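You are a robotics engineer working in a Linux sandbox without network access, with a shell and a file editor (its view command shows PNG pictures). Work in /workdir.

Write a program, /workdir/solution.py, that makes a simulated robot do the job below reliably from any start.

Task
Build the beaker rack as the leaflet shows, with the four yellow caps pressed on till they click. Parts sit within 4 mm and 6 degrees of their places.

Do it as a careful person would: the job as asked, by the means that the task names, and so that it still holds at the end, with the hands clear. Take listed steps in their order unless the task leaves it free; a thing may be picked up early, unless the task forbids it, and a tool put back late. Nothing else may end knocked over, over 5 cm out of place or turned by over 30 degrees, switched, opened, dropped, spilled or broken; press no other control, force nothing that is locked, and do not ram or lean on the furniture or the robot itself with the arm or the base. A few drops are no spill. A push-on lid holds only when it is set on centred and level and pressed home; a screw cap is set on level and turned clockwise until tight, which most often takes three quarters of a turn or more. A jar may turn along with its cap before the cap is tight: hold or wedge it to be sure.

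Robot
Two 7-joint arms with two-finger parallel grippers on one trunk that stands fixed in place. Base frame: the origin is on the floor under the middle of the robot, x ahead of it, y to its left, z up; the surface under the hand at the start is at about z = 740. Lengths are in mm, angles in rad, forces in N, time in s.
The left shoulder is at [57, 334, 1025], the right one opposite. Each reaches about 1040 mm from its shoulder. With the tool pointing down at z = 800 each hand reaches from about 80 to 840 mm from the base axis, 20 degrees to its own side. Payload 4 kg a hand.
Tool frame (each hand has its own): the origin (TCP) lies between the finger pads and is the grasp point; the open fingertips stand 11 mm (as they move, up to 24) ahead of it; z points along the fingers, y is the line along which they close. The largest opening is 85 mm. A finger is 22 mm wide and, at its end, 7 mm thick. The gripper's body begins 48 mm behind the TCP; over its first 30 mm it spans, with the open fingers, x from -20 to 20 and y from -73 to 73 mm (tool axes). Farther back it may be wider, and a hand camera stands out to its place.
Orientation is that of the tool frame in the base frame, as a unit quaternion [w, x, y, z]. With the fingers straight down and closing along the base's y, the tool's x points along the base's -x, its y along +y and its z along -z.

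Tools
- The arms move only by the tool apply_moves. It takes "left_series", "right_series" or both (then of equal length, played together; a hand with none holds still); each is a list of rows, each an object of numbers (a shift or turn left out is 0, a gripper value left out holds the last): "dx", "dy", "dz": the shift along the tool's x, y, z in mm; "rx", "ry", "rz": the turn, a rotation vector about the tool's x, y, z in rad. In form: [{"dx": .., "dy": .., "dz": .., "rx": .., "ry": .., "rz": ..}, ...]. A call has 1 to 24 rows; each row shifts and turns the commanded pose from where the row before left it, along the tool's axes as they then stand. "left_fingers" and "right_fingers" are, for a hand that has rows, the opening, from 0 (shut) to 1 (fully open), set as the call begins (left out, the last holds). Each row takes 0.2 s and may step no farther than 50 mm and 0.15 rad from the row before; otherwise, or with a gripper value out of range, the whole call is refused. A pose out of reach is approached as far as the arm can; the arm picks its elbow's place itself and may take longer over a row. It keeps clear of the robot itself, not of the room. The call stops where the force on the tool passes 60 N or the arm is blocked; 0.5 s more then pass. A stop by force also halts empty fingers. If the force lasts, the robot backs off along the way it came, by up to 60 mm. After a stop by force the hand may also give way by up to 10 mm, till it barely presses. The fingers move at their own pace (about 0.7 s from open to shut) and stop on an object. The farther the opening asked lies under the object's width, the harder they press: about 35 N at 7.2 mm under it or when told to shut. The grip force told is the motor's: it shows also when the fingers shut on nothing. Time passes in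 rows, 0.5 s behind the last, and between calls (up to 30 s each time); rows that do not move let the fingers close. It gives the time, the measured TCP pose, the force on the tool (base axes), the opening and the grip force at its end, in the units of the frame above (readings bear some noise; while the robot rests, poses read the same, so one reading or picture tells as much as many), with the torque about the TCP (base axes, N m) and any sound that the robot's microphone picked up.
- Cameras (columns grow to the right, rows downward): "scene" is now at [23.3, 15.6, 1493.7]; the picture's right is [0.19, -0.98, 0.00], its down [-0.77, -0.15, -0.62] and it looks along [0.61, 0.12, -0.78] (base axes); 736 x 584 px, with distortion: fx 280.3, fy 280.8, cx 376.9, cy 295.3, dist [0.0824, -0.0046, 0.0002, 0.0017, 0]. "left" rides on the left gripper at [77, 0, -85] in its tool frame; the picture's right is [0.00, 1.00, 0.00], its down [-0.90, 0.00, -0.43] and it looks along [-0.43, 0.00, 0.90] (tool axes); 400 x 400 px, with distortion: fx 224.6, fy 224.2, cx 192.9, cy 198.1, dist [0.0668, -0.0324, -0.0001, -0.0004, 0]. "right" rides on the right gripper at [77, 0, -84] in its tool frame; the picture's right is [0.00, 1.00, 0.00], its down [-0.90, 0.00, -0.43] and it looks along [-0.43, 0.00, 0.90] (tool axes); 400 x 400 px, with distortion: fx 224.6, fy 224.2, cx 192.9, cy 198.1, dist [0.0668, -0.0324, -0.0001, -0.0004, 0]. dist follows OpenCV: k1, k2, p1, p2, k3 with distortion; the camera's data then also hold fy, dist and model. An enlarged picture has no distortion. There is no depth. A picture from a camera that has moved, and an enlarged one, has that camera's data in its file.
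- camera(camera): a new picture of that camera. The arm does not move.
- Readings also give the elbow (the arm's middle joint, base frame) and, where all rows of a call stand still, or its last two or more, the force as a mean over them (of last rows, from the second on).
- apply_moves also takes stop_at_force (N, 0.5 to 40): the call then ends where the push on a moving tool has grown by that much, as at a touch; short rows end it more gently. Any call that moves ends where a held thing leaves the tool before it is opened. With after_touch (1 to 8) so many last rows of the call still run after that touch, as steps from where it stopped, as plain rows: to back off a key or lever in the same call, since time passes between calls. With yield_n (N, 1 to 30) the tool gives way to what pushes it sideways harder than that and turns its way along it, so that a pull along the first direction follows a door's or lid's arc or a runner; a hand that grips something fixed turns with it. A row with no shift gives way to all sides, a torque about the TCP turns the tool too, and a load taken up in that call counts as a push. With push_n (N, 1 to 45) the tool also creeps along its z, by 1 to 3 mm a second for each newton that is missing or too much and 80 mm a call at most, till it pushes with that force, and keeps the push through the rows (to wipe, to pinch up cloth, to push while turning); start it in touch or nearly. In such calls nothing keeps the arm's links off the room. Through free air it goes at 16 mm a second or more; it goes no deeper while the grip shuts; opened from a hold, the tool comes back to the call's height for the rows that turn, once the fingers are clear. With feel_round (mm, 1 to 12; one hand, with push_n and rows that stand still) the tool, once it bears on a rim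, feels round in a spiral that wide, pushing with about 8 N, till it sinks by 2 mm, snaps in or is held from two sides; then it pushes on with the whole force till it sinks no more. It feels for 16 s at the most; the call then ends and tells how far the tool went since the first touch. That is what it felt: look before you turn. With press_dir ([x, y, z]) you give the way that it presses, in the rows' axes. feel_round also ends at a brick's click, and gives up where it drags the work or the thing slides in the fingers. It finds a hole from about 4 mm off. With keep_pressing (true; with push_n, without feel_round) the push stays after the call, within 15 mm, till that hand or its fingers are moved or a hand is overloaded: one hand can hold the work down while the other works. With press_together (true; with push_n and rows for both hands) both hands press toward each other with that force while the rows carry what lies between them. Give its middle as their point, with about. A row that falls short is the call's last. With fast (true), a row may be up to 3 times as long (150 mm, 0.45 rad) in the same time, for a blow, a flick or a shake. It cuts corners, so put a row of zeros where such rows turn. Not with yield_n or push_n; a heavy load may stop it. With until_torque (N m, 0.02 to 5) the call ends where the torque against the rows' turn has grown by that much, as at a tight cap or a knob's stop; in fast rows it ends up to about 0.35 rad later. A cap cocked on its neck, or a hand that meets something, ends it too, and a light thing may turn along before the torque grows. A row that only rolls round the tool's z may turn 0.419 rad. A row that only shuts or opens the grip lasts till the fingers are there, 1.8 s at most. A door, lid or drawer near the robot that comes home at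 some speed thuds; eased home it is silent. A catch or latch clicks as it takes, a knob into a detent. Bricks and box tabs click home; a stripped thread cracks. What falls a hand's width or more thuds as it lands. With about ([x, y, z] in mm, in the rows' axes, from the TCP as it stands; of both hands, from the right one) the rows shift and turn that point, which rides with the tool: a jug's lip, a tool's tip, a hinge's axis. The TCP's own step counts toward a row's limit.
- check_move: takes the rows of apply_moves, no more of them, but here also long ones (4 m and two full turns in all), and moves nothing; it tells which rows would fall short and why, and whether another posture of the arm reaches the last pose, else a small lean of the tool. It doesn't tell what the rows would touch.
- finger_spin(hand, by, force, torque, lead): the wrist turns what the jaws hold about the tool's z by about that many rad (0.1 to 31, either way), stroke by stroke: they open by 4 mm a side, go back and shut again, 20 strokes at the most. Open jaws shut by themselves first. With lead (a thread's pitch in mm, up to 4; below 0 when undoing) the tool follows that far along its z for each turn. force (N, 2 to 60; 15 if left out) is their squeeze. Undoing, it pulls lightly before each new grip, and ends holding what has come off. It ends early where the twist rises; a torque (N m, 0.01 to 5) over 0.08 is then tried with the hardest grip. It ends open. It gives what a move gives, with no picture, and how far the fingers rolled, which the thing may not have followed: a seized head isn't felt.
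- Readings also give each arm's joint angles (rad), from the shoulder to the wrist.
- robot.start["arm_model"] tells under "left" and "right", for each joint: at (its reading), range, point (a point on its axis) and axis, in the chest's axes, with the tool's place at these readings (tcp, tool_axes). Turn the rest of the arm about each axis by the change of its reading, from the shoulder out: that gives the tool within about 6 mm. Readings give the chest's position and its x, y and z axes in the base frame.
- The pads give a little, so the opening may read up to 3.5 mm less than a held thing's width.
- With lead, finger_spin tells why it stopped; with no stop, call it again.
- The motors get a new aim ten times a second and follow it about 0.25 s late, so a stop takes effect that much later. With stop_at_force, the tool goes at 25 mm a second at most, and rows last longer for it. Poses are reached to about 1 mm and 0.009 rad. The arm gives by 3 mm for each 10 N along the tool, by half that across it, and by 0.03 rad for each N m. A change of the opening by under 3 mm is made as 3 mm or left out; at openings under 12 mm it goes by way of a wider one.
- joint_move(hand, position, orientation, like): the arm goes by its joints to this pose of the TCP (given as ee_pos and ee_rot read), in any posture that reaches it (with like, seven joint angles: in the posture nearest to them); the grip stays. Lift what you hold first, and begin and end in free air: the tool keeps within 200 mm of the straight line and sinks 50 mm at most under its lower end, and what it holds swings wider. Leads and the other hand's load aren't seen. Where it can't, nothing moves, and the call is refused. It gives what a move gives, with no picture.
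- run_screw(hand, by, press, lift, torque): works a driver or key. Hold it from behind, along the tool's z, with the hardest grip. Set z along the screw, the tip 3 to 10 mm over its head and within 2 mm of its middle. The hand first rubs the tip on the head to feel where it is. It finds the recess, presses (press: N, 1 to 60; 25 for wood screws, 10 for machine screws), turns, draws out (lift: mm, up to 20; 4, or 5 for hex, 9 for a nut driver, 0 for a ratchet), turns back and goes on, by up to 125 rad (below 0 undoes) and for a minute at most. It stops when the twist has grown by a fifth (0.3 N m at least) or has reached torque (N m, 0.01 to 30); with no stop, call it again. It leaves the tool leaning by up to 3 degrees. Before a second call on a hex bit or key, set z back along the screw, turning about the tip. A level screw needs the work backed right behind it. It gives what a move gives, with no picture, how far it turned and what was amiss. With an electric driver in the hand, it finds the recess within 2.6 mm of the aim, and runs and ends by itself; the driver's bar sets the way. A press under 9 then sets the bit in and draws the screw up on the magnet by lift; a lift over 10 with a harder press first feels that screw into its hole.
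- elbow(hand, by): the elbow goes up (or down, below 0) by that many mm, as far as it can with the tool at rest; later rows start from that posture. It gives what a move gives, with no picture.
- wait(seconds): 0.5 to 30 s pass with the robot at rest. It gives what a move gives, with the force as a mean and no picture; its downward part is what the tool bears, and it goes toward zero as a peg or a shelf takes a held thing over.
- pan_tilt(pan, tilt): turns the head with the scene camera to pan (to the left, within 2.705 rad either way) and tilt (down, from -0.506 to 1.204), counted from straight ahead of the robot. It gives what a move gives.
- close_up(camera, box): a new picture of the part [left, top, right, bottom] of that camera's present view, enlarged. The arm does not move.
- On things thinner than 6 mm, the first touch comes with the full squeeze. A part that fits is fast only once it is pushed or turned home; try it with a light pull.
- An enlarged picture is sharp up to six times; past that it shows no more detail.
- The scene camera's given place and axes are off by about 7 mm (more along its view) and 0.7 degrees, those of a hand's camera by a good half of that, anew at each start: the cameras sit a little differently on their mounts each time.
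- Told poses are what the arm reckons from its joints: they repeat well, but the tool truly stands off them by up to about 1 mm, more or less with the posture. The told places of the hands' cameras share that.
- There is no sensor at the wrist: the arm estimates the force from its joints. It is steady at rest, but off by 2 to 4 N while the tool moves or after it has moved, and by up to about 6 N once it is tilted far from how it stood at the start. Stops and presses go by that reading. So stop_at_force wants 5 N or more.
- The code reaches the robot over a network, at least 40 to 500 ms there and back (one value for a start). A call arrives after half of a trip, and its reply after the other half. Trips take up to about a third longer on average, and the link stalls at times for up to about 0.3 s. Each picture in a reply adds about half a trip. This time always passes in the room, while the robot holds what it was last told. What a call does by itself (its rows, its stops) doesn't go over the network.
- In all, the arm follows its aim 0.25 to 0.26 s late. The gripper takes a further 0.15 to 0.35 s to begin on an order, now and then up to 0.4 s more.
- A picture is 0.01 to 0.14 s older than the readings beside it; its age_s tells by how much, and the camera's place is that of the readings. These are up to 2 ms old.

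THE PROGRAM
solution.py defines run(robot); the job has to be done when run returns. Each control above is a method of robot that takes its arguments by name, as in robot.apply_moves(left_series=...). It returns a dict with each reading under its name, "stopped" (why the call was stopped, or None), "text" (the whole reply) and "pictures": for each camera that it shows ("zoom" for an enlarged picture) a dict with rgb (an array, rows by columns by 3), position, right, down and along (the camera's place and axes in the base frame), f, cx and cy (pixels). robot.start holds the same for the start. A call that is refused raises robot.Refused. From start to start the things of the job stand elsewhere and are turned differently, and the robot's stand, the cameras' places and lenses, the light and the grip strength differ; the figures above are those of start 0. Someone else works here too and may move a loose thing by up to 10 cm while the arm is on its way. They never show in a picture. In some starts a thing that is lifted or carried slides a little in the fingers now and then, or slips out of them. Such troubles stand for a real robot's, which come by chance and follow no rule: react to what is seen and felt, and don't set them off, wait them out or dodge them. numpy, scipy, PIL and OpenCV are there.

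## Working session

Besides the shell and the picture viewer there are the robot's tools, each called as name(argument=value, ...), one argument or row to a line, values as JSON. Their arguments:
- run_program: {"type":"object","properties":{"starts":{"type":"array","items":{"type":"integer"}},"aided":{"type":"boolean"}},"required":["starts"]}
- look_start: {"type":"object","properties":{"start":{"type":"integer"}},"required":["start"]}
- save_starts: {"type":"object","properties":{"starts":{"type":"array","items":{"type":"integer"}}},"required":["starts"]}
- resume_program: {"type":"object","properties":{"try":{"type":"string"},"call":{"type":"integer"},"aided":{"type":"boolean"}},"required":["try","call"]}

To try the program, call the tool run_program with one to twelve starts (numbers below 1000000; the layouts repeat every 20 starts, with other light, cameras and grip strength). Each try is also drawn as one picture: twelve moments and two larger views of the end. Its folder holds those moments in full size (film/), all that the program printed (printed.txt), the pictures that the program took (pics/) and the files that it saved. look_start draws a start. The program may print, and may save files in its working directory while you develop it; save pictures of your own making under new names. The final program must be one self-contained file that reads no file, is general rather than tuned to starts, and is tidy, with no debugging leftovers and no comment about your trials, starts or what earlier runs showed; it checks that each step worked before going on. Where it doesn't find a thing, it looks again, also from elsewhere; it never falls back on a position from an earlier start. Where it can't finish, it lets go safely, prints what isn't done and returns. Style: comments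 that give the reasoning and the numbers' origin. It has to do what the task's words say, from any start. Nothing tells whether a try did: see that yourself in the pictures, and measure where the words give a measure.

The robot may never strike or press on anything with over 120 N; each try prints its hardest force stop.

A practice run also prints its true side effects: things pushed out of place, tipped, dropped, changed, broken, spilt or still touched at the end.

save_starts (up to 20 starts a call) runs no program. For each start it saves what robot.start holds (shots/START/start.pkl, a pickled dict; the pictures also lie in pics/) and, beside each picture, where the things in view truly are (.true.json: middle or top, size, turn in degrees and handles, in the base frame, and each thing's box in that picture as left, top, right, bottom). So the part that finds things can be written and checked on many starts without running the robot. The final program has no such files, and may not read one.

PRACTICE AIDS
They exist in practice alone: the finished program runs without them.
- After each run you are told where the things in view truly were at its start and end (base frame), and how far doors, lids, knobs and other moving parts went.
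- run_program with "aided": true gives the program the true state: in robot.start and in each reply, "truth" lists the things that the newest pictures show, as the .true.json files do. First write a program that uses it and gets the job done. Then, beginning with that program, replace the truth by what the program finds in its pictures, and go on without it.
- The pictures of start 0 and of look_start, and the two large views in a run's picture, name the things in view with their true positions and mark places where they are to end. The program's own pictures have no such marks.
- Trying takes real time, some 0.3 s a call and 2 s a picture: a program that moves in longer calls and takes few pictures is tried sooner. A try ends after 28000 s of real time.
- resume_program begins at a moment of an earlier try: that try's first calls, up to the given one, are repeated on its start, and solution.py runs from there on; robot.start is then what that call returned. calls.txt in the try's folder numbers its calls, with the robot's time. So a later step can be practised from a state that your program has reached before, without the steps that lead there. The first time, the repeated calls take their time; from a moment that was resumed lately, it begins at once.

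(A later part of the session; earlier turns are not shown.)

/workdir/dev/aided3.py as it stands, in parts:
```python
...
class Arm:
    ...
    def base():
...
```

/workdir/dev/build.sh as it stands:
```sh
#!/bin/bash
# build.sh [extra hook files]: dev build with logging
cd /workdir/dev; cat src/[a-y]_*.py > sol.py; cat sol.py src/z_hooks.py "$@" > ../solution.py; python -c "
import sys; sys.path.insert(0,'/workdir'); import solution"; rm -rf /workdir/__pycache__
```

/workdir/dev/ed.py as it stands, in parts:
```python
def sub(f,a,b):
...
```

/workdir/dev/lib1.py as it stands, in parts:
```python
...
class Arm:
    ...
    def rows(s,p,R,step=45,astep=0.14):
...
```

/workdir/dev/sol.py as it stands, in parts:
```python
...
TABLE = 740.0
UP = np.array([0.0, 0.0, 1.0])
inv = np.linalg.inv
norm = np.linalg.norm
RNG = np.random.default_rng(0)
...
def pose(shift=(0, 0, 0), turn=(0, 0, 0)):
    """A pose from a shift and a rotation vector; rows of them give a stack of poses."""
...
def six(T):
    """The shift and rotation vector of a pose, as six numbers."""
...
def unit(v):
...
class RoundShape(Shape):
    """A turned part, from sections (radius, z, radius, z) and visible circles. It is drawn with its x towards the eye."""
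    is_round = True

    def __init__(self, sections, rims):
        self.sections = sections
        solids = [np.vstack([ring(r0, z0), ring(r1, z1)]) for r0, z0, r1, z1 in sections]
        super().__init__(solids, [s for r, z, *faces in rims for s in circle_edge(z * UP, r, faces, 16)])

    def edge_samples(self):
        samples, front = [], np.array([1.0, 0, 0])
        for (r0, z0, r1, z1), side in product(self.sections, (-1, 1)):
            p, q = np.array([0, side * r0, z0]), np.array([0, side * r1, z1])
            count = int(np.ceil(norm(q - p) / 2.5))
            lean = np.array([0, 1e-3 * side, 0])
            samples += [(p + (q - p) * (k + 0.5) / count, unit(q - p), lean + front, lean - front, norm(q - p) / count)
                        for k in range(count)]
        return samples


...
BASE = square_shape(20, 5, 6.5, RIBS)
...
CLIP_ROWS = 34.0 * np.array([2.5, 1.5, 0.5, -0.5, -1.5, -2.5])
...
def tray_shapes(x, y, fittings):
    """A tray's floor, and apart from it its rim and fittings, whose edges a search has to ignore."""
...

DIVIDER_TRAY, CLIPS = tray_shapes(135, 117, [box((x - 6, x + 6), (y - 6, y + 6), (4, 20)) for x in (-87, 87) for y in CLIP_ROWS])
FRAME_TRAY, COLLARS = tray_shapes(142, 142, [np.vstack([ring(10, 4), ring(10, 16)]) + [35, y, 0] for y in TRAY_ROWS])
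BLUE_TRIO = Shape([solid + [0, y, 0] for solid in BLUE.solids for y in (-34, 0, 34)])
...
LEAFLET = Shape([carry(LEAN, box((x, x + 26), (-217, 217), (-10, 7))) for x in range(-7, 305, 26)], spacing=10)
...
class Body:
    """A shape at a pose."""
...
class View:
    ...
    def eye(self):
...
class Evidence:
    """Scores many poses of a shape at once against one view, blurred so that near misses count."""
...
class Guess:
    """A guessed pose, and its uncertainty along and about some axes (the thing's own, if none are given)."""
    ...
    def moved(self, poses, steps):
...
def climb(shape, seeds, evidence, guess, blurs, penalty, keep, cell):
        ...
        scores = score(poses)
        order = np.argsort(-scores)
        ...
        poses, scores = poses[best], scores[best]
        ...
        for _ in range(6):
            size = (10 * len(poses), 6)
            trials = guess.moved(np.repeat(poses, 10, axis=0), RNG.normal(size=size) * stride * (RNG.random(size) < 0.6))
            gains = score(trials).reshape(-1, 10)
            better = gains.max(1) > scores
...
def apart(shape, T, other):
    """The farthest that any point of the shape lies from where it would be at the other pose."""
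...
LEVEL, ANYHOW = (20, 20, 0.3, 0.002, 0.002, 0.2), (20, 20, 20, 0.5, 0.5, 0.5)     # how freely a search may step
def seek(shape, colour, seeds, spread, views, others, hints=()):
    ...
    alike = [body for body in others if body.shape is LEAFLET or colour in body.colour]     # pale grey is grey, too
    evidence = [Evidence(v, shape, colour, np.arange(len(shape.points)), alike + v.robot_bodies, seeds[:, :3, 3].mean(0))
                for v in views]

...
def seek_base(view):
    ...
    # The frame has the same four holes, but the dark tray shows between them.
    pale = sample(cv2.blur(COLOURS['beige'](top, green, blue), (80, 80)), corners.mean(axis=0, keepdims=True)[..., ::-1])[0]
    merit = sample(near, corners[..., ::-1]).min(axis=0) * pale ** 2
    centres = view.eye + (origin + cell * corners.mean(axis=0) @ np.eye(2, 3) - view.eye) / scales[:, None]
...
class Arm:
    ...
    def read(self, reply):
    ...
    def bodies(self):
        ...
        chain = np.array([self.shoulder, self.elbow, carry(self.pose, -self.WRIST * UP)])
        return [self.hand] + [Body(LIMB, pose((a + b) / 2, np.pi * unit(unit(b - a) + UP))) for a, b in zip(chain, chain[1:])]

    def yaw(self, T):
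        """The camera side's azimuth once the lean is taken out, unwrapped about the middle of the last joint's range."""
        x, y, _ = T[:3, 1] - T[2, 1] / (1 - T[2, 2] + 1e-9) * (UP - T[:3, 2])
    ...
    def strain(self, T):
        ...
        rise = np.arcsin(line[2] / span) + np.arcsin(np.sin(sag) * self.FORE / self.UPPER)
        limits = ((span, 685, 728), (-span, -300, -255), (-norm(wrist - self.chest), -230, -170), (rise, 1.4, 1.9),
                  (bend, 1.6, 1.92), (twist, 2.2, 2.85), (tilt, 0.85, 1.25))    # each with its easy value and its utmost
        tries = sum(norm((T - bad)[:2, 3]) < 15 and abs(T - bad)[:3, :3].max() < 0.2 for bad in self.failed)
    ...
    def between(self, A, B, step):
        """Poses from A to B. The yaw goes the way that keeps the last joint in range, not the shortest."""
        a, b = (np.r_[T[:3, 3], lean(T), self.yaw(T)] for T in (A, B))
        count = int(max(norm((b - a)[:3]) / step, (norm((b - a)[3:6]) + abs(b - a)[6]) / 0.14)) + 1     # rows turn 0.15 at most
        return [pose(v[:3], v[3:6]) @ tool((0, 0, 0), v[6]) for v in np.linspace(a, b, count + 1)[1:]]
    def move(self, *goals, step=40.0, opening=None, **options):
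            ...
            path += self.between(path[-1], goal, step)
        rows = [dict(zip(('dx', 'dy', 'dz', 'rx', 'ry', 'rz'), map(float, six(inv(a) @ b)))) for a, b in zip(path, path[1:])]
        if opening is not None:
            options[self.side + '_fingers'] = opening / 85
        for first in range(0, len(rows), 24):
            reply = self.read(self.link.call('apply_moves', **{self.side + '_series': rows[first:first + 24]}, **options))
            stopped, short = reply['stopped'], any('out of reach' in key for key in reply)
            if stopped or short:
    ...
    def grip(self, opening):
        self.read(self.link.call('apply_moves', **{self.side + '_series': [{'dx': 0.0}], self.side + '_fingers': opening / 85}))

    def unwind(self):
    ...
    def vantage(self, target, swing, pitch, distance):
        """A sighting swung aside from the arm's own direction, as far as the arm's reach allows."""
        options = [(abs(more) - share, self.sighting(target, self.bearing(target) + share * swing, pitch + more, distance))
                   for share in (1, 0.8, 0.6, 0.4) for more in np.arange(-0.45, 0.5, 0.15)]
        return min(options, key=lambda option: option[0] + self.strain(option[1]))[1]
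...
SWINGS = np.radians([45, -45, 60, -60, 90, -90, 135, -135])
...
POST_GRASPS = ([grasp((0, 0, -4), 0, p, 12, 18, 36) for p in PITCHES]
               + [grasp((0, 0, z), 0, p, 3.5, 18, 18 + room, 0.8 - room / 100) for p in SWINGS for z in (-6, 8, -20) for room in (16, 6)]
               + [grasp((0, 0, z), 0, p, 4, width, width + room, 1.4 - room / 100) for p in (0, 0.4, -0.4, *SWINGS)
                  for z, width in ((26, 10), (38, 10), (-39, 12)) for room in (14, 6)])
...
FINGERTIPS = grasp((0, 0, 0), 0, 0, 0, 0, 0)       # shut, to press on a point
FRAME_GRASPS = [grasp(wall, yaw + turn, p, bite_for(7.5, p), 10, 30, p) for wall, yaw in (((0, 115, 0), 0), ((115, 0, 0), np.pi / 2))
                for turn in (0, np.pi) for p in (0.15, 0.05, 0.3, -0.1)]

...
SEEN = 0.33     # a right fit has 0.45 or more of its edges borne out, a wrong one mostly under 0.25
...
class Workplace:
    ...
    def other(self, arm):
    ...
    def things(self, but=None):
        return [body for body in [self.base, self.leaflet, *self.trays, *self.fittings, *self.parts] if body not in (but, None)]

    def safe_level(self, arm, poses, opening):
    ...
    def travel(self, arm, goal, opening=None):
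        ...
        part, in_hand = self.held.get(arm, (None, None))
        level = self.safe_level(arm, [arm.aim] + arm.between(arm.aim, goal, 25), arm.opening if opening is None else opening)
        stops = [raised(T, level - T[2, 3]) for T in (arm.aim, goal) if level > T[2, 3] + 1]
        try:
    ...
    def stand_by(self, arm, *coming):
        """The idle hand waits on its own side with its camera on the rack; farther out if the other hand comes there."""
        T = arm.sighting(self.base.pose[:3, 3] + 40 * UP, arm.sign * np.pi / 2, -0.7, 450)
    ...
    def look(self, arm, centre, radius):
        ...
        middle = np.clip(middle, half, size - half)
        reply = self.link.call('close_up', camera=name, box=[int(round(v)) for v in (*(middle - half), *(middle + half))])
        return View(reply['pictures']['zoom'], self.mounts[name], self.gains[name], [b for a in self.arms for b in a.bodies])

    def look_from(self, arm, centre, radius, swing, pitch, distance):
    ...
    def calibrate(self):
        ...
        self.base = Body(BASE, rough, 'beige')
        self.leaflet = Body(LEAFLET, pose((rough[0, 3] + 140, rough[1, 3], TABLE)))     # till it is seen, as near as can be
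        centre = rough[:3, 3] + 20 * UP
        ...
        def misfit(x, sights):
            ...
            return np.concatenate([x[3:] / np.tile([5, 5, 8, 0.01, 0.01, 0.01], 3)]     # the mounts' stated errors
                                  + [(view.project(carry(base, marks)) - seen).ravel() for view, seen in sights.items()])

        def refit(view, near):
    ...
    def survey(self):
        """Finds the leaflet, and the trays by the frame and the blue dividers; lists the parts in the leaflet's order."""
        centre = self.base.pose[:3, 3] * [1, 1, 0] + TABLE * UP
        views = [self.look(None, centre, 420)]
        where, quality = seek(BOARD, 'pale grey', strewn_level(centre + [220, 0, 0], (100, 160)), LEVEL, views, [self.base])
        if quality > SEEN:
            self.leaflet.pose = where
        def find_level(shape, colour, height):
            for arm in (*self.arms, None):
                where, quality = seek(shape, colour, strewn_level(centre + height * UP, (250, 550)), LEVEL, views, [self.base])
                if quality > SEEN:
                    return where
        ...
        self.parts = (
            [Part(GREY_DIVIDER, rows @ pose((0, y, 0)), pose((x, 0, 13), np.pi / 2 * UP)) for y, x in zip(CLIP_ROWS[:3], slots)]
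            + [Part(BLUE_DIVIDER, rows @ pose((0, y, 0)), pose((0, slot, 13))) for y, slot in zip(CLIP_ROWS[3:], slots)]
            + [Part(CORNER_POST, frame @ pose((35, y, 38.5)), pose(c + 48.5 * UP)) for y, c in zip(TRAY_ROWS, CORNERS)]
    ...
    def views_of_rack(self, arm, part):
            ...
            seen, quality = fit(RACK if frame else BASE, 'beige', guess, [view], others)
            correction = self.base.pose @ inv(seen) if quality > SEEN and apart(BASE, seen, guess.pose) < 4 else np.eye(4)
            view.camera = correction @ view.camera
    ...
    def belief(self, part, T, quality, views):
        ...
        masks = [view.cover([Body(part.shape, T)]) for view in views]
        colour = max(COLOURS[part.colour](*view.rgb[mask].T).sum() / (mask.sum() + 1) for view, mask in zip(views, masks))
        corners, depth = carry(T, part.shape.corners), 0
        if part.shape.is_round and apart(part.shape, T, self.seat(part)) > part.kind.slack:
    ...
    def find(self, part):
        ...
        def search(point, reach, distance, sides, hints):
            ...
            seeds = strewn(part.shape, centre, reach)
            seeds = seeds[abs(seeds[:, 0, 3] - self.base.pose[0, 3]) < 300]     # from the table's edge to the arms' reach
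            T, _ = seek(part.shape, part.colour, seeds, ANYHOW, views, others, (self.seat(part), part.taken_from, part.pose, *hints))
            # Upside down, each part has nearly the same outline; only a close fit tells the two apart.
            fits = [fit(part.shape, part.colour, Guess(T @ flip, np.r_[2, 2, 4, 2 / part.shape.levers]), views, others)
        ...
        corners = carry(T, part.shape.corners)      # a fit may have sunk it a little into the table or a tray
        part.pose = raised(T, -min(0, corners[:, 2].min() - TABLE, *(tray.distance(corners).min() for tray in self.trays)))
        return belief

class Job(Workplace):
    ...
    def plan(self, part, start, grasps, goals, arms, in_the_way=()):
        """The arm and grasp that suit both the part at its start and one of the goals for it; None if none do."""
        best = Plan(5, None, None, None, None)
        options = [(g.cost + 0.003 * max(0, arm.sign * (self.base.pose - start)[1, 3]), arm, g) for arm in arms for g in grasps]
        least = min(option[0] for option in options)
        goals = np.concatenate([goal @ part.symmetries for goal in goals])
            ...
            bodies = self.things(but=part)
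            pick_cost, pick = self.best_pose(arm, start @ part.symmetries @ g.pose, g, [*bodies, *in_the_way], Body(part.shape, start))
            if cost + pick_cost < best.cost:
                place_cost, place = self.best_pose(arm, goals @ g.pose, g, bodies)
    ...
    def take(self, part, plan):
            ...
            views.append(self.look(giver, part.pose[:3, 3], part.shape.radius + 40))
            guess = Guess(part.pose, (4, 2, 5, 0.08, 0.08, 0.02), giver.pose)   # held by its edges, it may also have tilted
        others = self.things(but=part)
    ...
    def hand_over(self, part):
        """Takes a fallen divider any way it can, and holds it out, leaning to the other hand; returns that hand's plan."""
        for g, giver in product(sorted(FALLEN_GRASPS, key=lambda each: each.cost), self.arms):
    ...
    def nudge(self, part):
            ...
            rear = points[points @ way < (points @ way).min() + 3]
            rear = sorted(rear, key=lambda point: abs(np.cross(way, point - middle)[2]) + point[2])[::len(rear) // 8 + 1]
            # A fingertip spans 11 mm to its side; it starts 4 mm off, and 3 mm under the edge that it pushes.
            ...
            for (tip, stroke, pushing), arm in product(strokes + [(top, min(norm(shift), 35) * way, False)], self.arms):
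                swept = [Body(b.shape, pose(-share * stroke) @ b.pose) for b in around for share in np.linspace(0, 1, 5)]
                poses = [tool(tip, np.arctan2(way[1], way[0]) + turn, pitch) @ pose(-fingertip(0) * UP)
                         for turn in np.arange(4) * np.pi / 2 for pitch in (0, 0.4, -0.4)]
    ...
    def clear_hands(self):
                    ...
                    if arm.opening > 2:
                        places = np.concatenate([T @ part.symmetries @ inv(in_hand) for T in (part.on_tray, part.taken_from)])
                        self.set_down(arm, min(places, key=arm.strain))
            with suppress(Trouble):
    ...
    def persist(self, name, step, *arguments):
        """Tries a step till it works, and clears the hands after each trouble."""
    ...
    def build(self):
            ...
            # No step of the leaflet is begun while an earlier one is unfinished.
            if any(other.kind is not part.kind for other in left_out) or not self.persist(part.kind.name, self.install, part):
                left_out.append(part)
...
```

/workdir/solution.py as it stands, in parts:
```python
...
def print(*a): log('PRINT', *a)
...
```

```bash
cd /workdir/dev && cp -r src /tmp/src_032 && cp sol.py /tmp/sol_before.py && cat ed.py && cat > /tmp/p.py <<'E'
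from ed import sub
sub('a','''"""A turned part, from sections (radius, z, radius, z) and visible circles. It is drawn with its x towards the eye."""''',
 '''"""A turned part, from sections (radius, z, radius, z) and visible circles; drawn with its x towards the eye."""''')
sub('a','''tray_shapes(135, 117, [box((x - 6, x + 6), (y - 6, y + 6), (4, 20)) for x in (-87, 87) for y in CLIP_ROWS])''',
 '''tray_shapes(135, 117, [box((x - 6, x + 6), (y - 6, y + 6), (4, 20))
                                             for x in (-87, 87) for y in CLIP_ROWS])''')
sub('b','''trials = guess.moved(np.repeat(poses, 10, axis=0), RNG.normal(size=size) * stride * (RNG.random(size) < 0.6))''',
 '''trials = guess.moved(np.repeat(poses, 10, axis=0),
                                 RNG.normal(size=size) * stride * (RNG.random(size) < 0.6))''')
sub('b','''evidence = [Evidence(v, shape, colour, np.arange(len(shape.points)), alike + v.robot_bodies, seeds[:, :3, 3].mean(0))
                for v in views]''',
 '''evidence = [Evidence(v, shape, colour, np.arange(len(shape.points)), alike + v.robot_bodies,
                         seeds[:, :3, 3].mean(0)) for v in views]''')
sub('b','''(80, 80)), corners.mean(axis=0, keepdims=True)''','''(80, 80)),
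                  corners.mean(axis=0, keepdims=True)''')
sub('c','''np.pi * unit(unit(b - a) + UP))) for a, b in zip(chain, chain[1:])]''','''np.pi * unit(unit(b - a) + UP)))
                              for a, b in zip(chain, chain[1:])]''')
sub('c','''unwrapped about the middle of the last joint's range."""''','''unwrapped about the last joint's mid-range."""''')
sub('c','''        limits = ((span''','''        # Each limit has its easy value and its utmost.
        limits = ((span''')
sub('c','''    # each with its easy value and its utmost''','')
sub('c','''        count = int(max(norm((b - a)[:3]) / step, (norm((b - a)[3:6]) + abs(b - a)[6]) / 0.14)) + 1     # rows turn 0.15 at most''',
 '''        # A row may turn by 0.15 at most.
        count = int(max(norm((b - a)[:3]) / step, (norm((b - a)[3:6]) + abs(b - a)[6]) / 0.14)) + 1''')
sub('c','''map(float, six(inv(a) @ b)))) for a, b in zip(path, path[1:])]''','''map(float, six(inv(a) @ b))))
                for a, b in zip(path, path[1:])]''')
sub('c','''**{self.side + '_series': rows[first:first + 24]}, **options))''','''**{self.side + '_series': rows[first:first + 24]},
                                             **options))''')
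sub('c','''[{'dx': 0.0}], self.side''','''[{'dx': 0.0}],
                                                   self.side''')
sub('c','''options = [(abs(more) - share, self.sighting''','''options = [(abs(more) - share,
                    self.sighting''')
sub('d','''0.8 - room / 100) for p in SWINGS''','''0.8 - room / 100)
                  for p in SWINGS''')
sub('d','''10, 30, p) for wall, yaw''','''10, 30, p)
                for wall, yaw''')
sub('e','''*self.fittings, *self.parts] if body not in''','''*self.fittings, *self.parts]
                if body not in''')
sub('e','''arm.between(arm.aim, goal, 25), arm.opening''','''arm.between(arm.aim, goal, 25),
                                arm.opening''')
sub('e','''"""The idle hand waits on its own side with its camera on the rack; farther out if the other hand comes there."""''',
 '''"""The idle hand waits on its own side with its camera on the rack; farther out if the other comes there."""''')
sub('e','''camera=name, box=[''','''camera=name,
                               box=[''')
sub('e','''self.gains[name], [b for a in self.arms''','''self.gains[name],
                    [b for a in self.arms''')
sub('e','''        self.leaflet = Body(LEAFLET, pose((rough[0, 3] + 140, rough[1, 3], TABLE)))     # till it is seen, as near as can be''',
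 '''        # Till the leaflet is seen, it counts as standing as near as it can.
        self.leaflet = Body(LEAFLET, pose((rough[0, 3] + 140, rough[1, 3], TABLE)))''')
sub('e','''- seen).ravel() for view, seen in sights.items()])''','''- seen).ravel()
                                     for view, seen in sights.items()])''')
sub('e','''lists the parts in the leaflet's order."""''','''lists the parts in building order."""''')
sub('e','''(100, 160)), LEVEL, views, [self.base])''','''(100, 160)),
                              LEVEL, views, [self.base])''')
sub('e','''(250, 550)), LEVEL, views, [self.base])''','''(250, 550)),
                                      LEVEL, views, [self.base])''')
sub('e','''np.pi / 2 * UP)) for y, x in zip(CLIP_ROWS[:3], slots)]''','''np.pi / 2 * UP))
             for y, x in zip(CLIP_ROWS[:3], slots)]''')
sub('e','''            correction = self.base.pose @ inv(seen) if quality > SEEN and apart(BASE, seen, guess.pose) < 4 else np.eye(4)''',
 '''            correction = (self.base.pose @ inv(seen) if quality > SEEN and apart(BASE, seen, guess.pose) < 4
                          else np.eye(4))''')
sub('e','''/ (mask.sum() + 1) for view, mask''','''/ (mask.sum() + 1)
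                     for view, mask''')
sub('e','''< 300]     # from the table's edge to the arms' reach''','''< 300]     # the table's edge; the arms' reach''')
sub('e','''ANYHOW, views, others, (self.seat''','''ANYHOW, views, others,
                        (self.seat''')
sub('e','''corners[:, 2].min() - TABLE, *(tray.distance''','''corners[:, 2].min() - TABLE,
                                   *(tray.distance''')
sub('e','''[1, 3]), arm, g) for arm in arms for g in grasps]''','''[1, 3]), arm, g)
                   for arm in arms for g in grasps]''')
sub('e','''[*bodies, *in_the_way], Body(part.shape, start))''','''[*bodies, *in_the_way],
                                             Body(part.shape, start))''')
sub('e','''            guess = Guess(part.pose, (4, 2, 5, 0.08, 0.08, 0.02), giver.pose)   # held by its edges, it may also have tilted''',
 '''            guess = Guess(part.pose, (4, 2, 5, 0.08, 0.08, 0.02), giver.pose)   # held by its edges, it may also tilt''')
sub('e','''"""Takes a fallen divider any way it can, and holds it out, leaning to the other hand; returns that hand's plan."""''',
 '''"""Takes a fallen divider any way it can and holds it out, leaning, to the other hand; returns the latter's plan."""'''.replace("leaning, to the other hand; returns the latter's plan","to the other hand; returns that hand's plan").replace("out, to","out to"))
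sub('e','''            rear = sorted(rear, key=lambda point: abs(np.cross(way, point - middle)[2]) + point[2])[::len(rear) // 8 + 1]''',
 '''            rear = sorted(rear, key=lambda p: abs(np.cross(way, p - middle)[2]) + p[2])[::len(rear) // 8 + 1]''')
sub('e','''pose(-share * stroke) @ b.pose) for b in around''','''pose(-share * stroke) @ b.pose)
                         for b in around''')
sub('e','''@ inv(in_hand) for T in (part.on_tray''','''@ inv(in_hand)
                                                 for T in (part.on_tray''')
sub('e','''            if any(other.kind is not part.kind for other in left_out) or not self.persist(part.kind.name, self.install, part):''',
 '''            if (any(other.kind is not part.kind for other in left_out)
                    or not self.persist(part.kind.name, self.install, part)):''')
E
python - < /tmp/p.py && ./build.sh && python - <<'E'
import ast,difflib
def d(p):
    t=ast.parse(open(p).read())
    for n in ast.walk(t):
        if isinstance(n,(ast.FunctionDef,ast.ClassDef,ast.Module)) and ast.get_docstring(n): n.body=n.body[1:] or [ast.Pass()]
    return ast.unparse(t).splitlines()
print('\n'.join(difflib.unified_diff(d('/tmp/sol_before.py'),d('sol.py'),n=0)))
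for i,l in enumerate(open('sol.py').read().splitlines(),1):
    if len(l)>120: print(i,len(l),l.strip()[:70])
E
cp sol.py ../solution.py; tail -5 ../solution.py; grep -n "open(\|import " ../solution.py
```

```text
def sub(f,a,b):
    f='/workdir/dev/src/'+{'a':'a_geom','b':'b_vision','c':'c_arm','d':'d_parts','e':'e_job','z':'z_hooks'}[f]+'.py'
    s=open(f).read(); assert s.count(a)==1,(f,a,s.count(a)); open(f,'w').write(s.replace(a,b))
--- 

+++ 

@@ -1084 +1084 @@

-            rear = sorted(rear, key=lambda point: abs(np.cross(way, point - middle)[2]) + point[2])[::len(rear) // 8 + 1]
+            rear = sorted(rear, key=lambda p: abs(np.cross(way, p - middle)[2]) + p[2])[::len(rear) // 8 + 1]
        print('Not done: ' + ', '.join(part.kind.name for part in left_out) if left_out else 'The rack is built.')


def run(robot):
    Job(robot).build()
9:from collections import namedtuple
10:from contextlib import suppress
11:from copy import copy
12:from functools import lru_cache
13:from itertools import product
15:import cv2
16:import numpy as np
17:from scipy.optimize import least_squares
18:from scipy.spatial import ConvexHull
19:from scipy.spatial.transform import Rotation
```

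run_program(
  starts=[40,41,42,43,44,45,46,47,48,49],
  aided=false,
)

```text
start 40: the program ran to its end; ended at 471 s after 311 calls; force stops 0; side effects: none; picture: runs/033_start40/film.png
truly, at the start (base frame, mm): rack base middle [462.0, 51.0, 760.0], turned -89.0 degrees; lower divider middle [434.0, -153.0, 772.0], turned 3.0 degrees; upper divider middle [438.0, -255.0, 772.0], turned 3.0 degrees; lower divider middle [435.0, -187.0, 772.0], turned 3.0 degrees; upper divider middle [440.0, -289.0, 772.0], turned 3.0 degrees; lower divider middle [437.0, -221.0, 772.0], turned 3.0 degrees; upper divider middle [442.0, -323.0, 772.0], turned 3.0 degrees; top frame middle [465.0, 348.0, 754.0], turned -93.0 degrees; corner post middle [503.0, 413.0, 792.0], turned -93.0 degrees; corner post middle [501.0, 369.0, 792.0], turned -93.0 degrees; corner post middle [499.0, 325.0, 792.0], turned -93.0 degrees; corner post middle [497.0, 281.0, 792.0], turned -93.0 degrees; post cap middle [433.0, 416.0, 752.0], turned 87.0 degrees; post cap middle [431.0, 372.0, 752.0], turned 87.0 degrees; post cap middle [429.0, 328.0, 752.0], turned 87.0 degrees; post cap middle [427.0, 284.0, 752.0], turned 87.0 degrees
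truly, at the end (base frame, mm): rack base middle [464.0, 51.0, 760.0], turned -90.0 degrees; lower divider middle [521.0, 51.0, 773.0], turned 90.0 degrees; upper divider middle [463.0, 108.0, 773.0], turned 0.0 degrees; lower divider middle [464.0, 51.0, 773.0], turned 90.0 degrees; upper divider middle [464.0, 51.0, 773.0], turned 0.0 degrees; lower divider middle [407.0, 50.0, 773.0], turned 90.0 degrees; upper divider middle [465.0, -6.0, 773.0], turned 0.0 degrees; top frame middle [465.0, 50.0, 835.0], turned -89.0 degrees; corner post middle [573.0, -57.0, 808.0], turned -93.0 degrees; corner post middle [357.0, -58.0, 808.0], turned -108.0 degrees; corner post middle [571.0, 160.0, 808.0], turned -78.0 degrees; corner post middle [355.0, 157.0, 808.0], turned -153.0 degrees; post cap middle [573.0, -57.0, 854.0], turned 14.0 degrees; post cap middle [357.0, -58.0, 854.0], turned 61.0 degrees; post cap middle [571.0, 160.0, 854.0], turned 103.0 degrees; post cap middle [355.0, 157.0, 854.0], turned 27.0 degrees
The rack is built.

start 41: the program ran to its end; ended at 478 s after 299 calls; force stops 0; side effects: none; picture: runs/033_start41/film.png
truly, at the start (base frame, mm): rack base middle [470.0, -66.0, 760.0], turned -87.0 degrees; lower divider middle [450.0, -251.0, 772.0], turned 2.0 degrees; upper divider middle [453.0, -353.0, 772.0], turned 2.0 degrees; lower divider middle [451.0, -285.0, 772.0], turned 2.0 degrees; upper divider middle [455.0, -387.0, 772.0], turned 2.0 degrees; lower divider middle [452.0, -319.0, 772.0], turned 2.0 degrees; upper divider middle [456.0, -421.0, 772.0], turned 2.0 degrees; top frame middle [459.0, 246.0, 754.0], turned -83.0 degrees; corner post middle [486.0, 316.0, 792.0], turned -83.0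 degrees; corner post middle [491.0, 272.0, 792.0], turned -83.0 degrees; corner post middle [496.0, 229.0, 792.0], turned -83.0 degrees; corner post middle [501.0, 185.0, 792.0], turned -83.0 degrees; post cap middle [416.0, 308.0, 752.0], turned 97.0 degrees; post cap middle [421.0, 264.0, 752.0], turned 97.0 degrees; post cap middle [426.0, 221.0, 752.0], turned 97.0 degrees; post cap middle [431.0, 177.0, 752.0], turned 97.0 degrees
truly, at the end (base frame, mm): rack base middle [470.0, -66.0, 760.0], turned -87.0 degrees; lower divider middle [527.0, -63.0, 773.0], turned 93.0 degrees; upper divider middle [467.0, -8.0, 773.0], turned 3.0 degrees; lower divider middle [470.0, -66.0, 773.0], turned 93.0 degrees; upper divider middle [471.0, -65.0, 773.0], turned 3.0 degrees; lower divider middle [413.0, -69.0, 773.0], turned 93.0 degrees; upper divider middle [474.0, -123.0, 773.0], turned 3.0 degrees; top frame middle [471.0, -67.0, 835.0], turned -87.0 degrees; corner post middle [584.0, -169.0, 808.0], turned -98.0 degrees; corner post middle [367.0, -179.0, 808.0], turned -113.0 degrees; corner post middle [573.0, 47.0, 808.0], turned -83.0 degrees; corner post middle [357.0, 36.0, 808.0], turned -113.0 degrees; post cap middle [584.0, -169.0, 854.0], turned 83.0 degrees; post cap middle [367.0, -179.0, 854.0], turned 78.0 degrees; post cap middle [573.0, 47.0, 854.0], turned 98.0 degrees; post cap middle [357.0, 36.0, 854.0], turned 82.0 degrees
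The rack is built.

start 42: the program ran to its end; ended at 450 s after 296 calls; force stops 0; side effects: none; picture: runs/033_start42/film.png
truly, at the start (base frame, mm): rack base middle [597.0, 63.0, 760.0], turned -89.0 degrees; lower divider middle [535.0, -150.0, 772.0], turned 3.0 degrees; upper divider middle [541.0, -252.0, 772.0], turned 3.0 degrees; lower divider middle [537.0, -184.0, 772.0], turned 3.0 degrees; upper divider middle [543.0, -286.0, 772.0], turned 3.0 degrees; lower divider middle [539.0, -218.0, 772.0], turned 3.0 degrees; upper divider middle [545.0, -320.0, 772.0], turned 3.0 degrees; top frame middle [570.0, 360.0, 754.0], turned -90.0 degrees; corner post middle [606.0, 426.0, 792.0], turned -90.0 degrees; corner post middle [605.0, 382.0, 792.0], turned -90.0 degrees; corner post middle [605.0, 338.0, 792.0], turned -90.0 degrees; corner post middle [605.0, 294.0, 792.0], turned -90.0 degrees; post cap middle [536.0, 426.0, 752.0], turned 90.0 degrees; post cap middle [535.0, 382.0, 752.0], turned 90.0 degrees; post cap middle [535.0, 338.0, 752.0], turned 90.0 degrees; post cap middle [535.0, 294.0, 752.0], turned 90.0 degrees
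truly, at the end (base frame, mm): rack base middle [597.0, 63.0, 760.0], turned -89.0 degrees; lower divider middle [654.0, 64.0, 773.0], turned 91.0 degrees; upper divider middle [597.0, 120.0, 773.0], turned 1.0 degrees; lower divider middle [597.0, 64.0, 773.0], turned 91.0 degrees; upper divider middle [598.0, 63.0, 773.0], turned 1.0 degrees; lower divider middle [540.0, 63.0, 773.0], turned 91.0 degrees; upper divider middle [599.0, 6.0, 773.0], turned 1.0 degrees; top frame middle [598.0, 63.0, 835.0], turned -89.0 degrees; corner post middle [707.0, -44.0, 808.0], turned -90.0 degrees; corner post middle [491.0, -46.0, 808.0], turned -105.0 degrees; corner post middle [704.0, 173.0, 808.0], turned -75.0 degrees; corner post middle [488.0, 169.0, 808.0], turned -105.0 degrees; post cap middle [707.0, -44.0, 854.0], turned 77.0 degrees; post cap middle [491.0, -46.0, 854.0], turned 62.0 degrees; post cap middle [704.0, 173.0, 854.0], turned 121.0 degrees; post cap middle [488.0, 169.0, 854.0], turned 60.0 degrees
The rack is built.

start 43: the program ran to its end; ended at 507 s after 316 calls; force stops 0; side effects: none; picture: runs/033_start43/film.png
truly, at the start (base frame, mm): rack base middle [574.0, 1.0, 760.0], turned -91.0 degrees; lower divider middle [575.0, -188.0, 772.0], turned -10.0 degrees; upper divider middle [558.0, -289.0, 772.0], turned -10.0 degrees; lower divider middle [569.0, -222.0, 772.0], turned -10.0 degrees; upper divider middle [552.0, -322.0, 772.0], turned -10.0 degrees; lower divider middle [564.0, -255.0, 772.0], turned -10.0 degrees; upper divider middle [546.0, -356.0, 772.0], turned -10.0 degrees; top frame middle [566.0, 294.0, 754.0], turned -94.0 degrees; corner post middle [605.0, 357.0, 792.0],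 turned -94.0 degrees; corner post middle [602.0, 313.0, 792.0], turned -94.0 degrees; corner post middle [599.0, 269.0, 792.0], turned -94.0 degrees; corner post middle [596.0, 226.0, 792.0], turned -94.0 degrees; post cap middle [536.0, 362.0, 752.0], turned 86.0 degrees; post cap middle [532.0, 318.0, 752.0], turned 86.0 degrees; post cap middle [529.0, 275.0, 752.0], turned 86.0 degrees; post cap middle [526.0, 231.0, 752.0], turned 86.0 degrees
truly, at the end (base frame, mm): rack base middle [573.0, 1.0, 760.0], turned -91.0 degrees; lower divider middle [631.0, 0.0, 773.0], turned 89.0 degrees; upper divider middle [574.0, 58.0, 773.0], turned 0.0 degrees; lower divider middle [574.0, 1.0, 773.0], turned 89.0 degrees; upper divider middle [574.0, 1.0, 773.0], turned 0.0 degrees; lower divider middle [517.0, 1.0, 773.0], turned 90.0 degrees; upper divider middle [574.0, -56.0, 773.0], turned 0.0 degrees; top frame middle [575.0, 0.0, 835.0], turned -91.0 degrees; corner post middle [681.0, -108.0, 808.0], turned -112.0 degrees; corner post middle [465.0, -107.0, 808.0], turned -127.0 degrees; corner post middle [683.0, 107.0, 808.0], turned -80.0 degrees; corner post middle [467.0, 109.0, 808.0], turned -109.0 degrees; post cap middle [681.0, -108.0, 854.0], turned 71.0 degrees; post cap middle [465.0, -107.0, 854.0], turned 43.0 degrees; post cap middle [683.0, 107.0, 854.0], turned 86.0 degrees; post cap middle [467.0, 109.0, 854.0], turned 73.0 degrees
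The rack is built.

start 44: the program ran to its end; ended at 498 s after 304 calls; force stops 0; side effects: none; picture: runs/033_start44/film.png
truly, at the start (base frame, mm): rack base middle [506.0, -53.0, 760.0], turned -90.0 degrees; lower divider middle [531.0, -245.0, 772.0], turned -2.0 degrees; upper divider middle [528.0, -347.0, 772.0], turned -2.0 degrees; lower divider middle [530.0, -279.0, 772.0], turned -2.0 degrees; upper divider middle [527.0, -381.0, 772.0], turned -2.0 degrees; lower divider middle [529.0, -313.0, 772.0], turned -2.0 degrees; upper divider middle [526.0, -415.0, 772.0], turned -2.0 degrees; top frame middle [522.0, 251.0, 754.0], turned -88.0 degrees; corner post middle [555.0, 318.0, 792.0], turned -88.0 degrees; corner post middle [556.0, 274.0, 792.0], turned -88.0 degrees; corner post middle [557.0, 230.0, 792.0], turned -88.0 degrees; corner post middle [559.0, 186.0, 792.0], turned -88.0 degrees; post cap middle [485.0, 316.0, 752.0], turned 92.0 degrees; post cap middle [486.0, 272.0, 752.0], turned 92.0 degrees; post cap middle [487.0, 228.0, 752.0], turned 92.0 degrees; post cap middle [489.0, 184.0, 752.0], turned 92.0 degrees
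truly, at the end (base frame, mm): rack base middle [507.0, -53.0, 760.0], turned -90.0 degrees; lower divider middle [564.0, -53.0, 773.0], turned 90.0 degrees; upper divider middle [507.0, 5.0, 773.0], turned 0.0 degrees; lower divider middle [507.0, -52.0, 773.0], turned 90.0 degrees; upper divider middle [507.0, -52.0, 773.0], turned 0.0 degrees; lower divider middle [450.0, -52.0, 773.0], turned 90.0 degrees; upper divider middle [507.0, -110.0, 773.0], turned 0.0 degrees; top frame middle [508.0, -53.0, 835.0], turned -90.0 degrees; corner post middle [614.0, -161.0, 808.0], turned -103.0 degrees; corner post middle [398.0, -160.0, 808.0], turned -103.0 degrees; corner post middle [615.0, 55.0, 808.0], turned -88.0 degrees; corner post middle [400.0, 56.0, 808.0], turned -103.0 degrees; post cap middle [614.0, -161.0, 854.0], turned 77.0 degrees; post cap middle [398.0, -160.0, 854.0], turned 49.0 degrees; post cap middle [615.0, 55.0, 854.0], turned 78.0 degrees; post cap middle [400.0, 55.0, 854.0], turned 63.0 degrees
The rack is built.

start 45: the program ran to its end; ended at 526 s after 303 calls; force stops 0; side effects: none; picture: runs/033_start45/film.png
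truly, at the start (base frame, mm): rack base middle [564.0, -108.0, 760.0], turned 1.0 degrees; lower divider middle [590.0, -309.0, 772.0], turned -10.0 degrees; upper divider middle [573.0, -410.0, 772.0], turned -10.0 degrees; lower divider middle [584.0, -343.0, 772.0], turned -10.0 degrees; upper divider middle [567.0, -443.0, 772.0], turned -10.0 degrees; lower divider middle [578.0, -376.0, 772.0], turned -10.0 degrees; upper divider middle [561.0, -477.0, 772.0], turned -10.0 degrees; top frame middle [560.0, 200.0, 754.0], turned -90.0 degrees; corner post middle [595.0, 266.0, 792.0], turned -90.0 degrees; corner post middle [595.0, 222.0, 792.0], turned -90.0 degrees; corner post middle [595.0, 178.0, 792.0], turned -90.0 degrees; corner post middle [595.0, 134.0, 792.0], turned -90.0 degrees; post cap middle [525.0, 266.0, 752.0], turned 90.0 degrees; post cap middle [525.0, 222.0, 752.0], turned 90.0 degrees; post cap middle [525.0, 178.0, 752.0], turned 90.0 degrees; post cap middle [525.0, 134.0, 752.0], turned 90.0 degrees
truly, at the end (base frame, mm): rack base middle [564.0, -108.0, 760.0], turned 2.0 degrees; lower divider middle [621.0, -107.0, 773.0], turned 92.0 degrees; upper divider middle [563.0, -51.0, 773.0], turned 2.0 degrees; lower divider middle [564.0, -108.0, 773.0], turned 91.0 degrees; upper divider middle [565.0, -108.0, 773.0], turned 2.0 degrees; lower divider middle [507.0, -110.0, 773.0], turned 92.0 degrees; upper divider middle [566.0, -165.0, 773.0], turned 2.0 degrees; top frame middle [565.0, -108.0, 835.0], turned -88.0 degrees; corner post middle [675.0, -214.0, 808.0], turned -88.0 degrees; corner post middle [459.0, -219.0, 808.0], turned -100.0 degrees; corner post middle [669.0, 3.0, 808.0], turned -89.0 degrees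; corner post middle [453.0, -3.0, 808.0], turned -103.0 degrees; post cap middle [675.0, -214.0, 854.0], turned 60.0 degrees; post cap middle [459.0, -219.0, 854.0], turned 44.0 degrees; post cap middle [669.0, 3.0, 854.0], turned 75.0 degrees; post cap middle [453.0, -3.0, 854.0], turned 75.0 degrees
The rack is built.

start 46: the program ran to its end; ended at 463 s after 303 calls; force stops 0; side effects: none; picture: runs/033_start46/film.png
truly, at the start (base frame, mm): rack base middle [482.0, 44.0, 760.0], turned 91.0 degrees; lower divider middle [441.0, -161.0, 772.0], turned 8.0 degrees; upper divider middle [456.0, -262.0, 772.0], turned 8.0 degrees; lower divider middle [446.0, -195.0, 772.0], turned 8.0 degrees; upper divider middle [460.0, -296.0, 772.0], turned 8.0 degrees; lower divider middle [451.0, -228.0, 772.0], turned 8.0 degrees; upper divider middle [465.0, -329.0, 772.0], turned 8.0 degrees; top frame middle [467.0, 359.0, 754.0], turned -88.0 degrees; corner post middle [500.0, 426.0, 792.0], turned -88.0 degrees; corner post middle [502.0, 382.0, 792.0], turned -88.0 degrees; corner post middle [503.0, 338.0, 792.0], turned -88.0 degrees; corner post middle [504.0, 294.0, 792.0], turned -88.0 degrees; post cap middle [430.0, 424.0, 752.0], turned 92.0 degrees; post cap middle [432.0, 380.0, 752.0], turned 92.0 degrees; post cap middle [433.0, 336.0, 752.0], turned 92.0 degrees; post cap middle [434.0, 292.0, 752.0], turned 92.0 degrees
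truly, at the end (base frame, mm): rack base middle [484.0, 44.0, 760.0], turned 91.0 degrees; lower divider middle [541.0, 45.0, 773.0], turned 91.0 degrees; upper divider middle [482.0, 101.0, 773.0], turned 1.0 degrees; lower divider middle [484.0, 44.0, 773.0], turned 91.0 degrees; upper divider middle [484.0, 43.0, 773.0], turned 1.0 degrees; lower divider middle [427.0, 43.0, 773.0], turned 91.0 degrees; upper divider middle [485.0, -13.0, 773.0], turned 1.0 degrees; top frame middle [484.0, 45.0, 835.0], turned -89.0 degrees; corner post middle [593.0, -63.0, 808.0], turned -88.0 degrees; corner post middle [377.0, -66.0, 808.0], turned -100.0 degrees; corner post middle [590.0, 153.0, 808.0], turned -73.0 degrees; corner post middle [374.0, 150.0, 808.0], turned -126.0 degrees; post cap middle [593.0, -63.0, 854.0], turned 17.0 degrees; post cap middle [377.0, -66.0, 854.0], turned 46.0 degrees; post cap middle [590.0, 153.0, 854.0], turned 93.0 degrees; post cap middle [374.0, 150.0, 854.0], turned 40.0 degrees
The rack is built.

start 47: the program ran to its end; ended at 493 s after 303 calls; force stops 0; side effects: none; picture: runs/033_start47/film.png
truly, at the start (base frame, mm): rack base middle [622.0, 48.0, 760.0], turned -94.0 degrees; lower divider middle [629.0, -158.0, 772.0], turned -6.0 degrees; upper divider middle [619.0, -260.0, 772.0], turned -6.0 degrees; lower divider middle [626.0, -192.0, 772.0], turned -6.0 degrees; upper divider middle [616.0, -293.0, 772.0], turned -6.0 degrees; lower divider middle [622.0, -226.0, 772.0], turned -6.0 degrees; upper divider middle [612.0, -327.0, 772.0], turned -6.0 degrees; top frame middle [612.0, 356.0, 754.0], turned -84.0 degrees; corner post middle [641.0, 425.0, 792.0], turned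 -84.0 degrees; corner post middle [645.0, 381.0, 792.0], turned -84.0 degrees; corner post middle [649.0, 337.0, 792.0], turned -84.0 degrees; corner post middle [654.0, 294.0, 792.0], turned -84.0 degrees; post cap middle [571.0, 418.0, 752.0], turned 96.0 degrees; post cap middle [575.0, 374.0, 752.0], turned 96.0 degrees; post cap middle [580.0, 331.0, 752.0], turned 96.0 degrees; post cap middle [584.0, 287.0, 752.0], turned 96.0 degrees
truly, at the end (base frame, mm): rack base middle [622.0, 48.0, 760.0], turned -94.0 degrees; lower divider middle [679.0, 45.0, 773.0], turned 87.0 degrees; upper divider middle [626.0, 105.0, 773.0], turned -4.0 degrees; lower divider middle [622.0, 48.0, 773.0], turned 86.0 degrees; upper divider middle [623.0, 48.0, 773.0], turned -4.0 degrees; lower divider middle [566.0, 52.0, 773.0], turned 86.0 degrees; upper divider middle [619.0, -9.0, 773.0], turned -4.0 degrees; top frame middle [622.0, 48.0, 835.0], turned -93.0 degrees; corner post middle [723.0, -66.0, 808.0], turned -96.0 degrees; corner post middle [508.0, -53.0, 808.0], turned -104.0 degrees; corner post middle [737.0, 149.0, 808.0], turned -68.0 degrees; corner post middle [521.0, 163.0, 808.0], turned -103.0 degrees; post cap middle [723.0, -66.0, 854.0], turned 76.0 degrees; post cap middle [508.0, -53.0, 854.0], turned 67.0 degrees; post cap middle [737.0, 149.0, 854.0], turned 97.0 degrees; post cap middle [521.0, 163.0, 854.0], turned 80.0 degrees
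The rack is built.

start 48: the program ran to its end; ended at 462 s after 299 calls; force stops 0; side effects: none; picture: runs/033_start48/film.png
truly, at the start (base frame, mm): rack base middle [546.0, 36.0, 760.0], turned -96.0 degrees; lower divider middle [511.0, -158.0, 772.0], turned -7.0 degrees; upper divider middle [498.0, -259.0, 772.0], turned -7.0 degrees; lower divider middle [507.0, -191.0, 772.0], turned -7.0 degrees; upper divider middle [494.0, -293.0, 772.0], turned -7.0 degrees; lower divider middle [503.0, -225.0, 772.0], turned -7.0 degrees; upper divider middle [490.0, -326.0, 772.0], turned -7.0 degrees; top frame middle [516.0, 350.0, 754.0], turned -97.0 degrees; corner post middle [560.0, 411.0, 792.0], turned -97.0 degrees; corner post middle [554.0, 367.0, 792.0], turned -97.0 degrees; corner post middle [548.0, 323.0, 792.0], turned -97.0 degrees; corner post middle [543.0, 280.0, 792.0], turned -97.0 degrees; post cap middle [490.0, 420.0, 752.0], turned 83.0 degrees; post cap middle [485.0, 376.0, 752.0], turned 83.0 degrees; post cap middle [479.0, 332.0, 752.0], turned 83.0 degrees; post cap middle [473.0, 289.0, 752.0], turned 83.0 degrees
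truly, at the end (base frame, mm): rack base middle [547.0, 36.0, 760.0], turned -96.0 degrees; lower divider middle [604.0, 30.0, 773.0], turned 85.0 degrees; upper divider middle [552.0, 93.0, 773.0], turned -6.0 degrees; lower divider middle [547.0, 36.0, 773.0], turned 85.0 degrees; upper divider middle [547.0, 36.0, 773.0], turned -6.0 degrees; lower divider middle [490.0, 42.0, 773.0], turned 85.0 degrees; upper divider middle [541.0, -21.0, 773.0], turned -5.0 degrees; top frame middle [547.0, 36.0, 835.0], turned -96.0 degrees; corner post middle [644.0, -82.0, 808.0], turned -97.0 degrees; corner post middle [429.0, -61.0, 808.0], turned -98.0 degrees; corner post middle [665.0, 133.0, 808.0], turned -67.0 degrees; corner post middle [450.0, 154.0, 808.0], turned -112.0 degrees; post cap middle [644.0, -82.0, 854.0], turned 9.0 degrees; post cap middle [429.0, -61.0, 854.0], turned 8.0 degrees; post cap middle [665.0, 133.0, 854.0], turned 83.0 degrees; post cap middle [450.0, 154.0, 854.0], turned 53.0 degrees
The rack is built.

start 49: the program ran to its end; ended at 499 s after 302 calls; force stops 0; side effects: none; picture: runs/033_start49/film.png
truly, at the start (base frame, mm): rack base middle [532.0, -113.0, 760.0], turned -86.0 degrees; lower divider middle [544.0, -306.0, 772.0], turned 1.0 degrees; upper divider middle [546.0, -408.0, 772.0], turned 1.0 degrees; lower divider middle [545.0, -340.0, 772.0], turned 1.0 degrees; upper divider middle [546.0, -442.0, 772.0], turned 1.0 degrees; lower divider middle [545.0, -374.0, 772.0], turned 1.0 degrees; upper divider middle [546.0, -476.0, 772.0], turned 1.0 degrees; top frame middle [509.0, 199.0, 754.0], turned -86.0 degrees; corner post middle [540.0, 267.0, 792.0], turned -86.0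 degrees; corner post middle [543.0, 223.0, 792.0], turned -86.0 degrees; corner post middle [546.0, 179.0, 792.0], turned -86.0 degrees; corner post middle [548.0, 135.0, 792.0], turned -86.0 degrees; post cap middle [470.0, 263.0, 752.0], turned 94.0 degrees; post cap middle [473.0, 219.0, 752.0], turned 94.0 degrees; post cap middle [476.0, 175.0, 752.0], turned 94.0 degrees; post cap middle [479.0, 131.0, 752.0], turned 94.0 degrees
truly, at the end (base frame, mm): rack base middle [533.0, -113.0, 760.0], turned -86.0 degrees; lower divider middle [590.0, -109.0, 773.0], turned 94.0 degrees; upper divider middle [530.0, -56.0, 773.0], turned 4.0 degrees; lower divider middle [533.0, -113.0, 773.0], turned 94.0 degrees; upper divider middle [534.0, -112.0, 773.0], turned 4.0 degrees; lower divider middle [476.0, -117.0, 773.0], turned 94.0 degrees; upper divider middle [538.0, -170.0, 773.0], turned 4.0 degrees; top frame middle [534.0, -114.0, 835.0], turned -86.0 degrees; corner post middle [649.0, -213.0, 808.0], turned -86.0 degrees; corner post middle [433.0, -229.0, 808.0], turned -117.0 degrees; corner post middle [633.0, 3.0, 808.0], turned -86.0 degrees; corner post middle [418.0, -13.0, 808.0], turned -116.0 degrees; post cap middle [649.0, -213.0, 854.0], turned 110.0 degrees; post cap middle [433.0, -229.0, 854.0], turned 49.0 degrees; post cap middle [633.0, 3.0, 854.0], turned 79.0 degrees; post cap middle [418.0, -13.0, 854.0], turned 80.0 degrees
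The rack is built.
```

```bash
cd /workdir/dev && cat rs.py | head -60; ls ../runs/033_start40; for s in 40 41 42 43 44 45 46 47 48 49; do echo $s $(cat ../runs/033_start$s/printed.txt | tr '\n' '|'); done; cp sol.py /tmp/final_033.py
```

```text
"""rs.py run : summary of a batch"""
import sys,glob,re,numpy as np
for d in sorted(sum([glob.glob('/workdir/runs/%s_start*'%r) for r in sys.argv[1:]],[])):
    L=open(d+'/log.txt').read().split('\n'); q={}
    for l in L:
        m=re.search(r'#\d+ fit (\w+) \[([\d, ]+)\] q ([\d.]+)',l)
        if m: q.setdefault(m[1][:2]+str(m[2].count(',')+1),[]).append(float(m[3]))
    j=np.array([[float(x) for x in l.split()[2:9]] for l in open(d+'/joints.txt')])
    print(d[14:],[l[:7]+l[17:] for l in L if ' END ' in l],' '.join('%s %.2f'%(k,min(v)) for k,v in sorted(q.items())),'J',abs(j).max(0)[[0,2,4,6]].round(1))
    for l in L:
        if 'PRINT' in l or 'Error' in l: print('     ',l[:150])
calls.txt
film
film.png
pics
printed.txt
solution.py
40 The rack is built.|
41 The rack is built.|
42 The rack is built.|
43 The rack is built.|
44 The rack is built.|
45 The rack is built.|
46 The rack is built.|
47 The rack is built.|
48 The rack is built.|
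49 The rack is built.|
```

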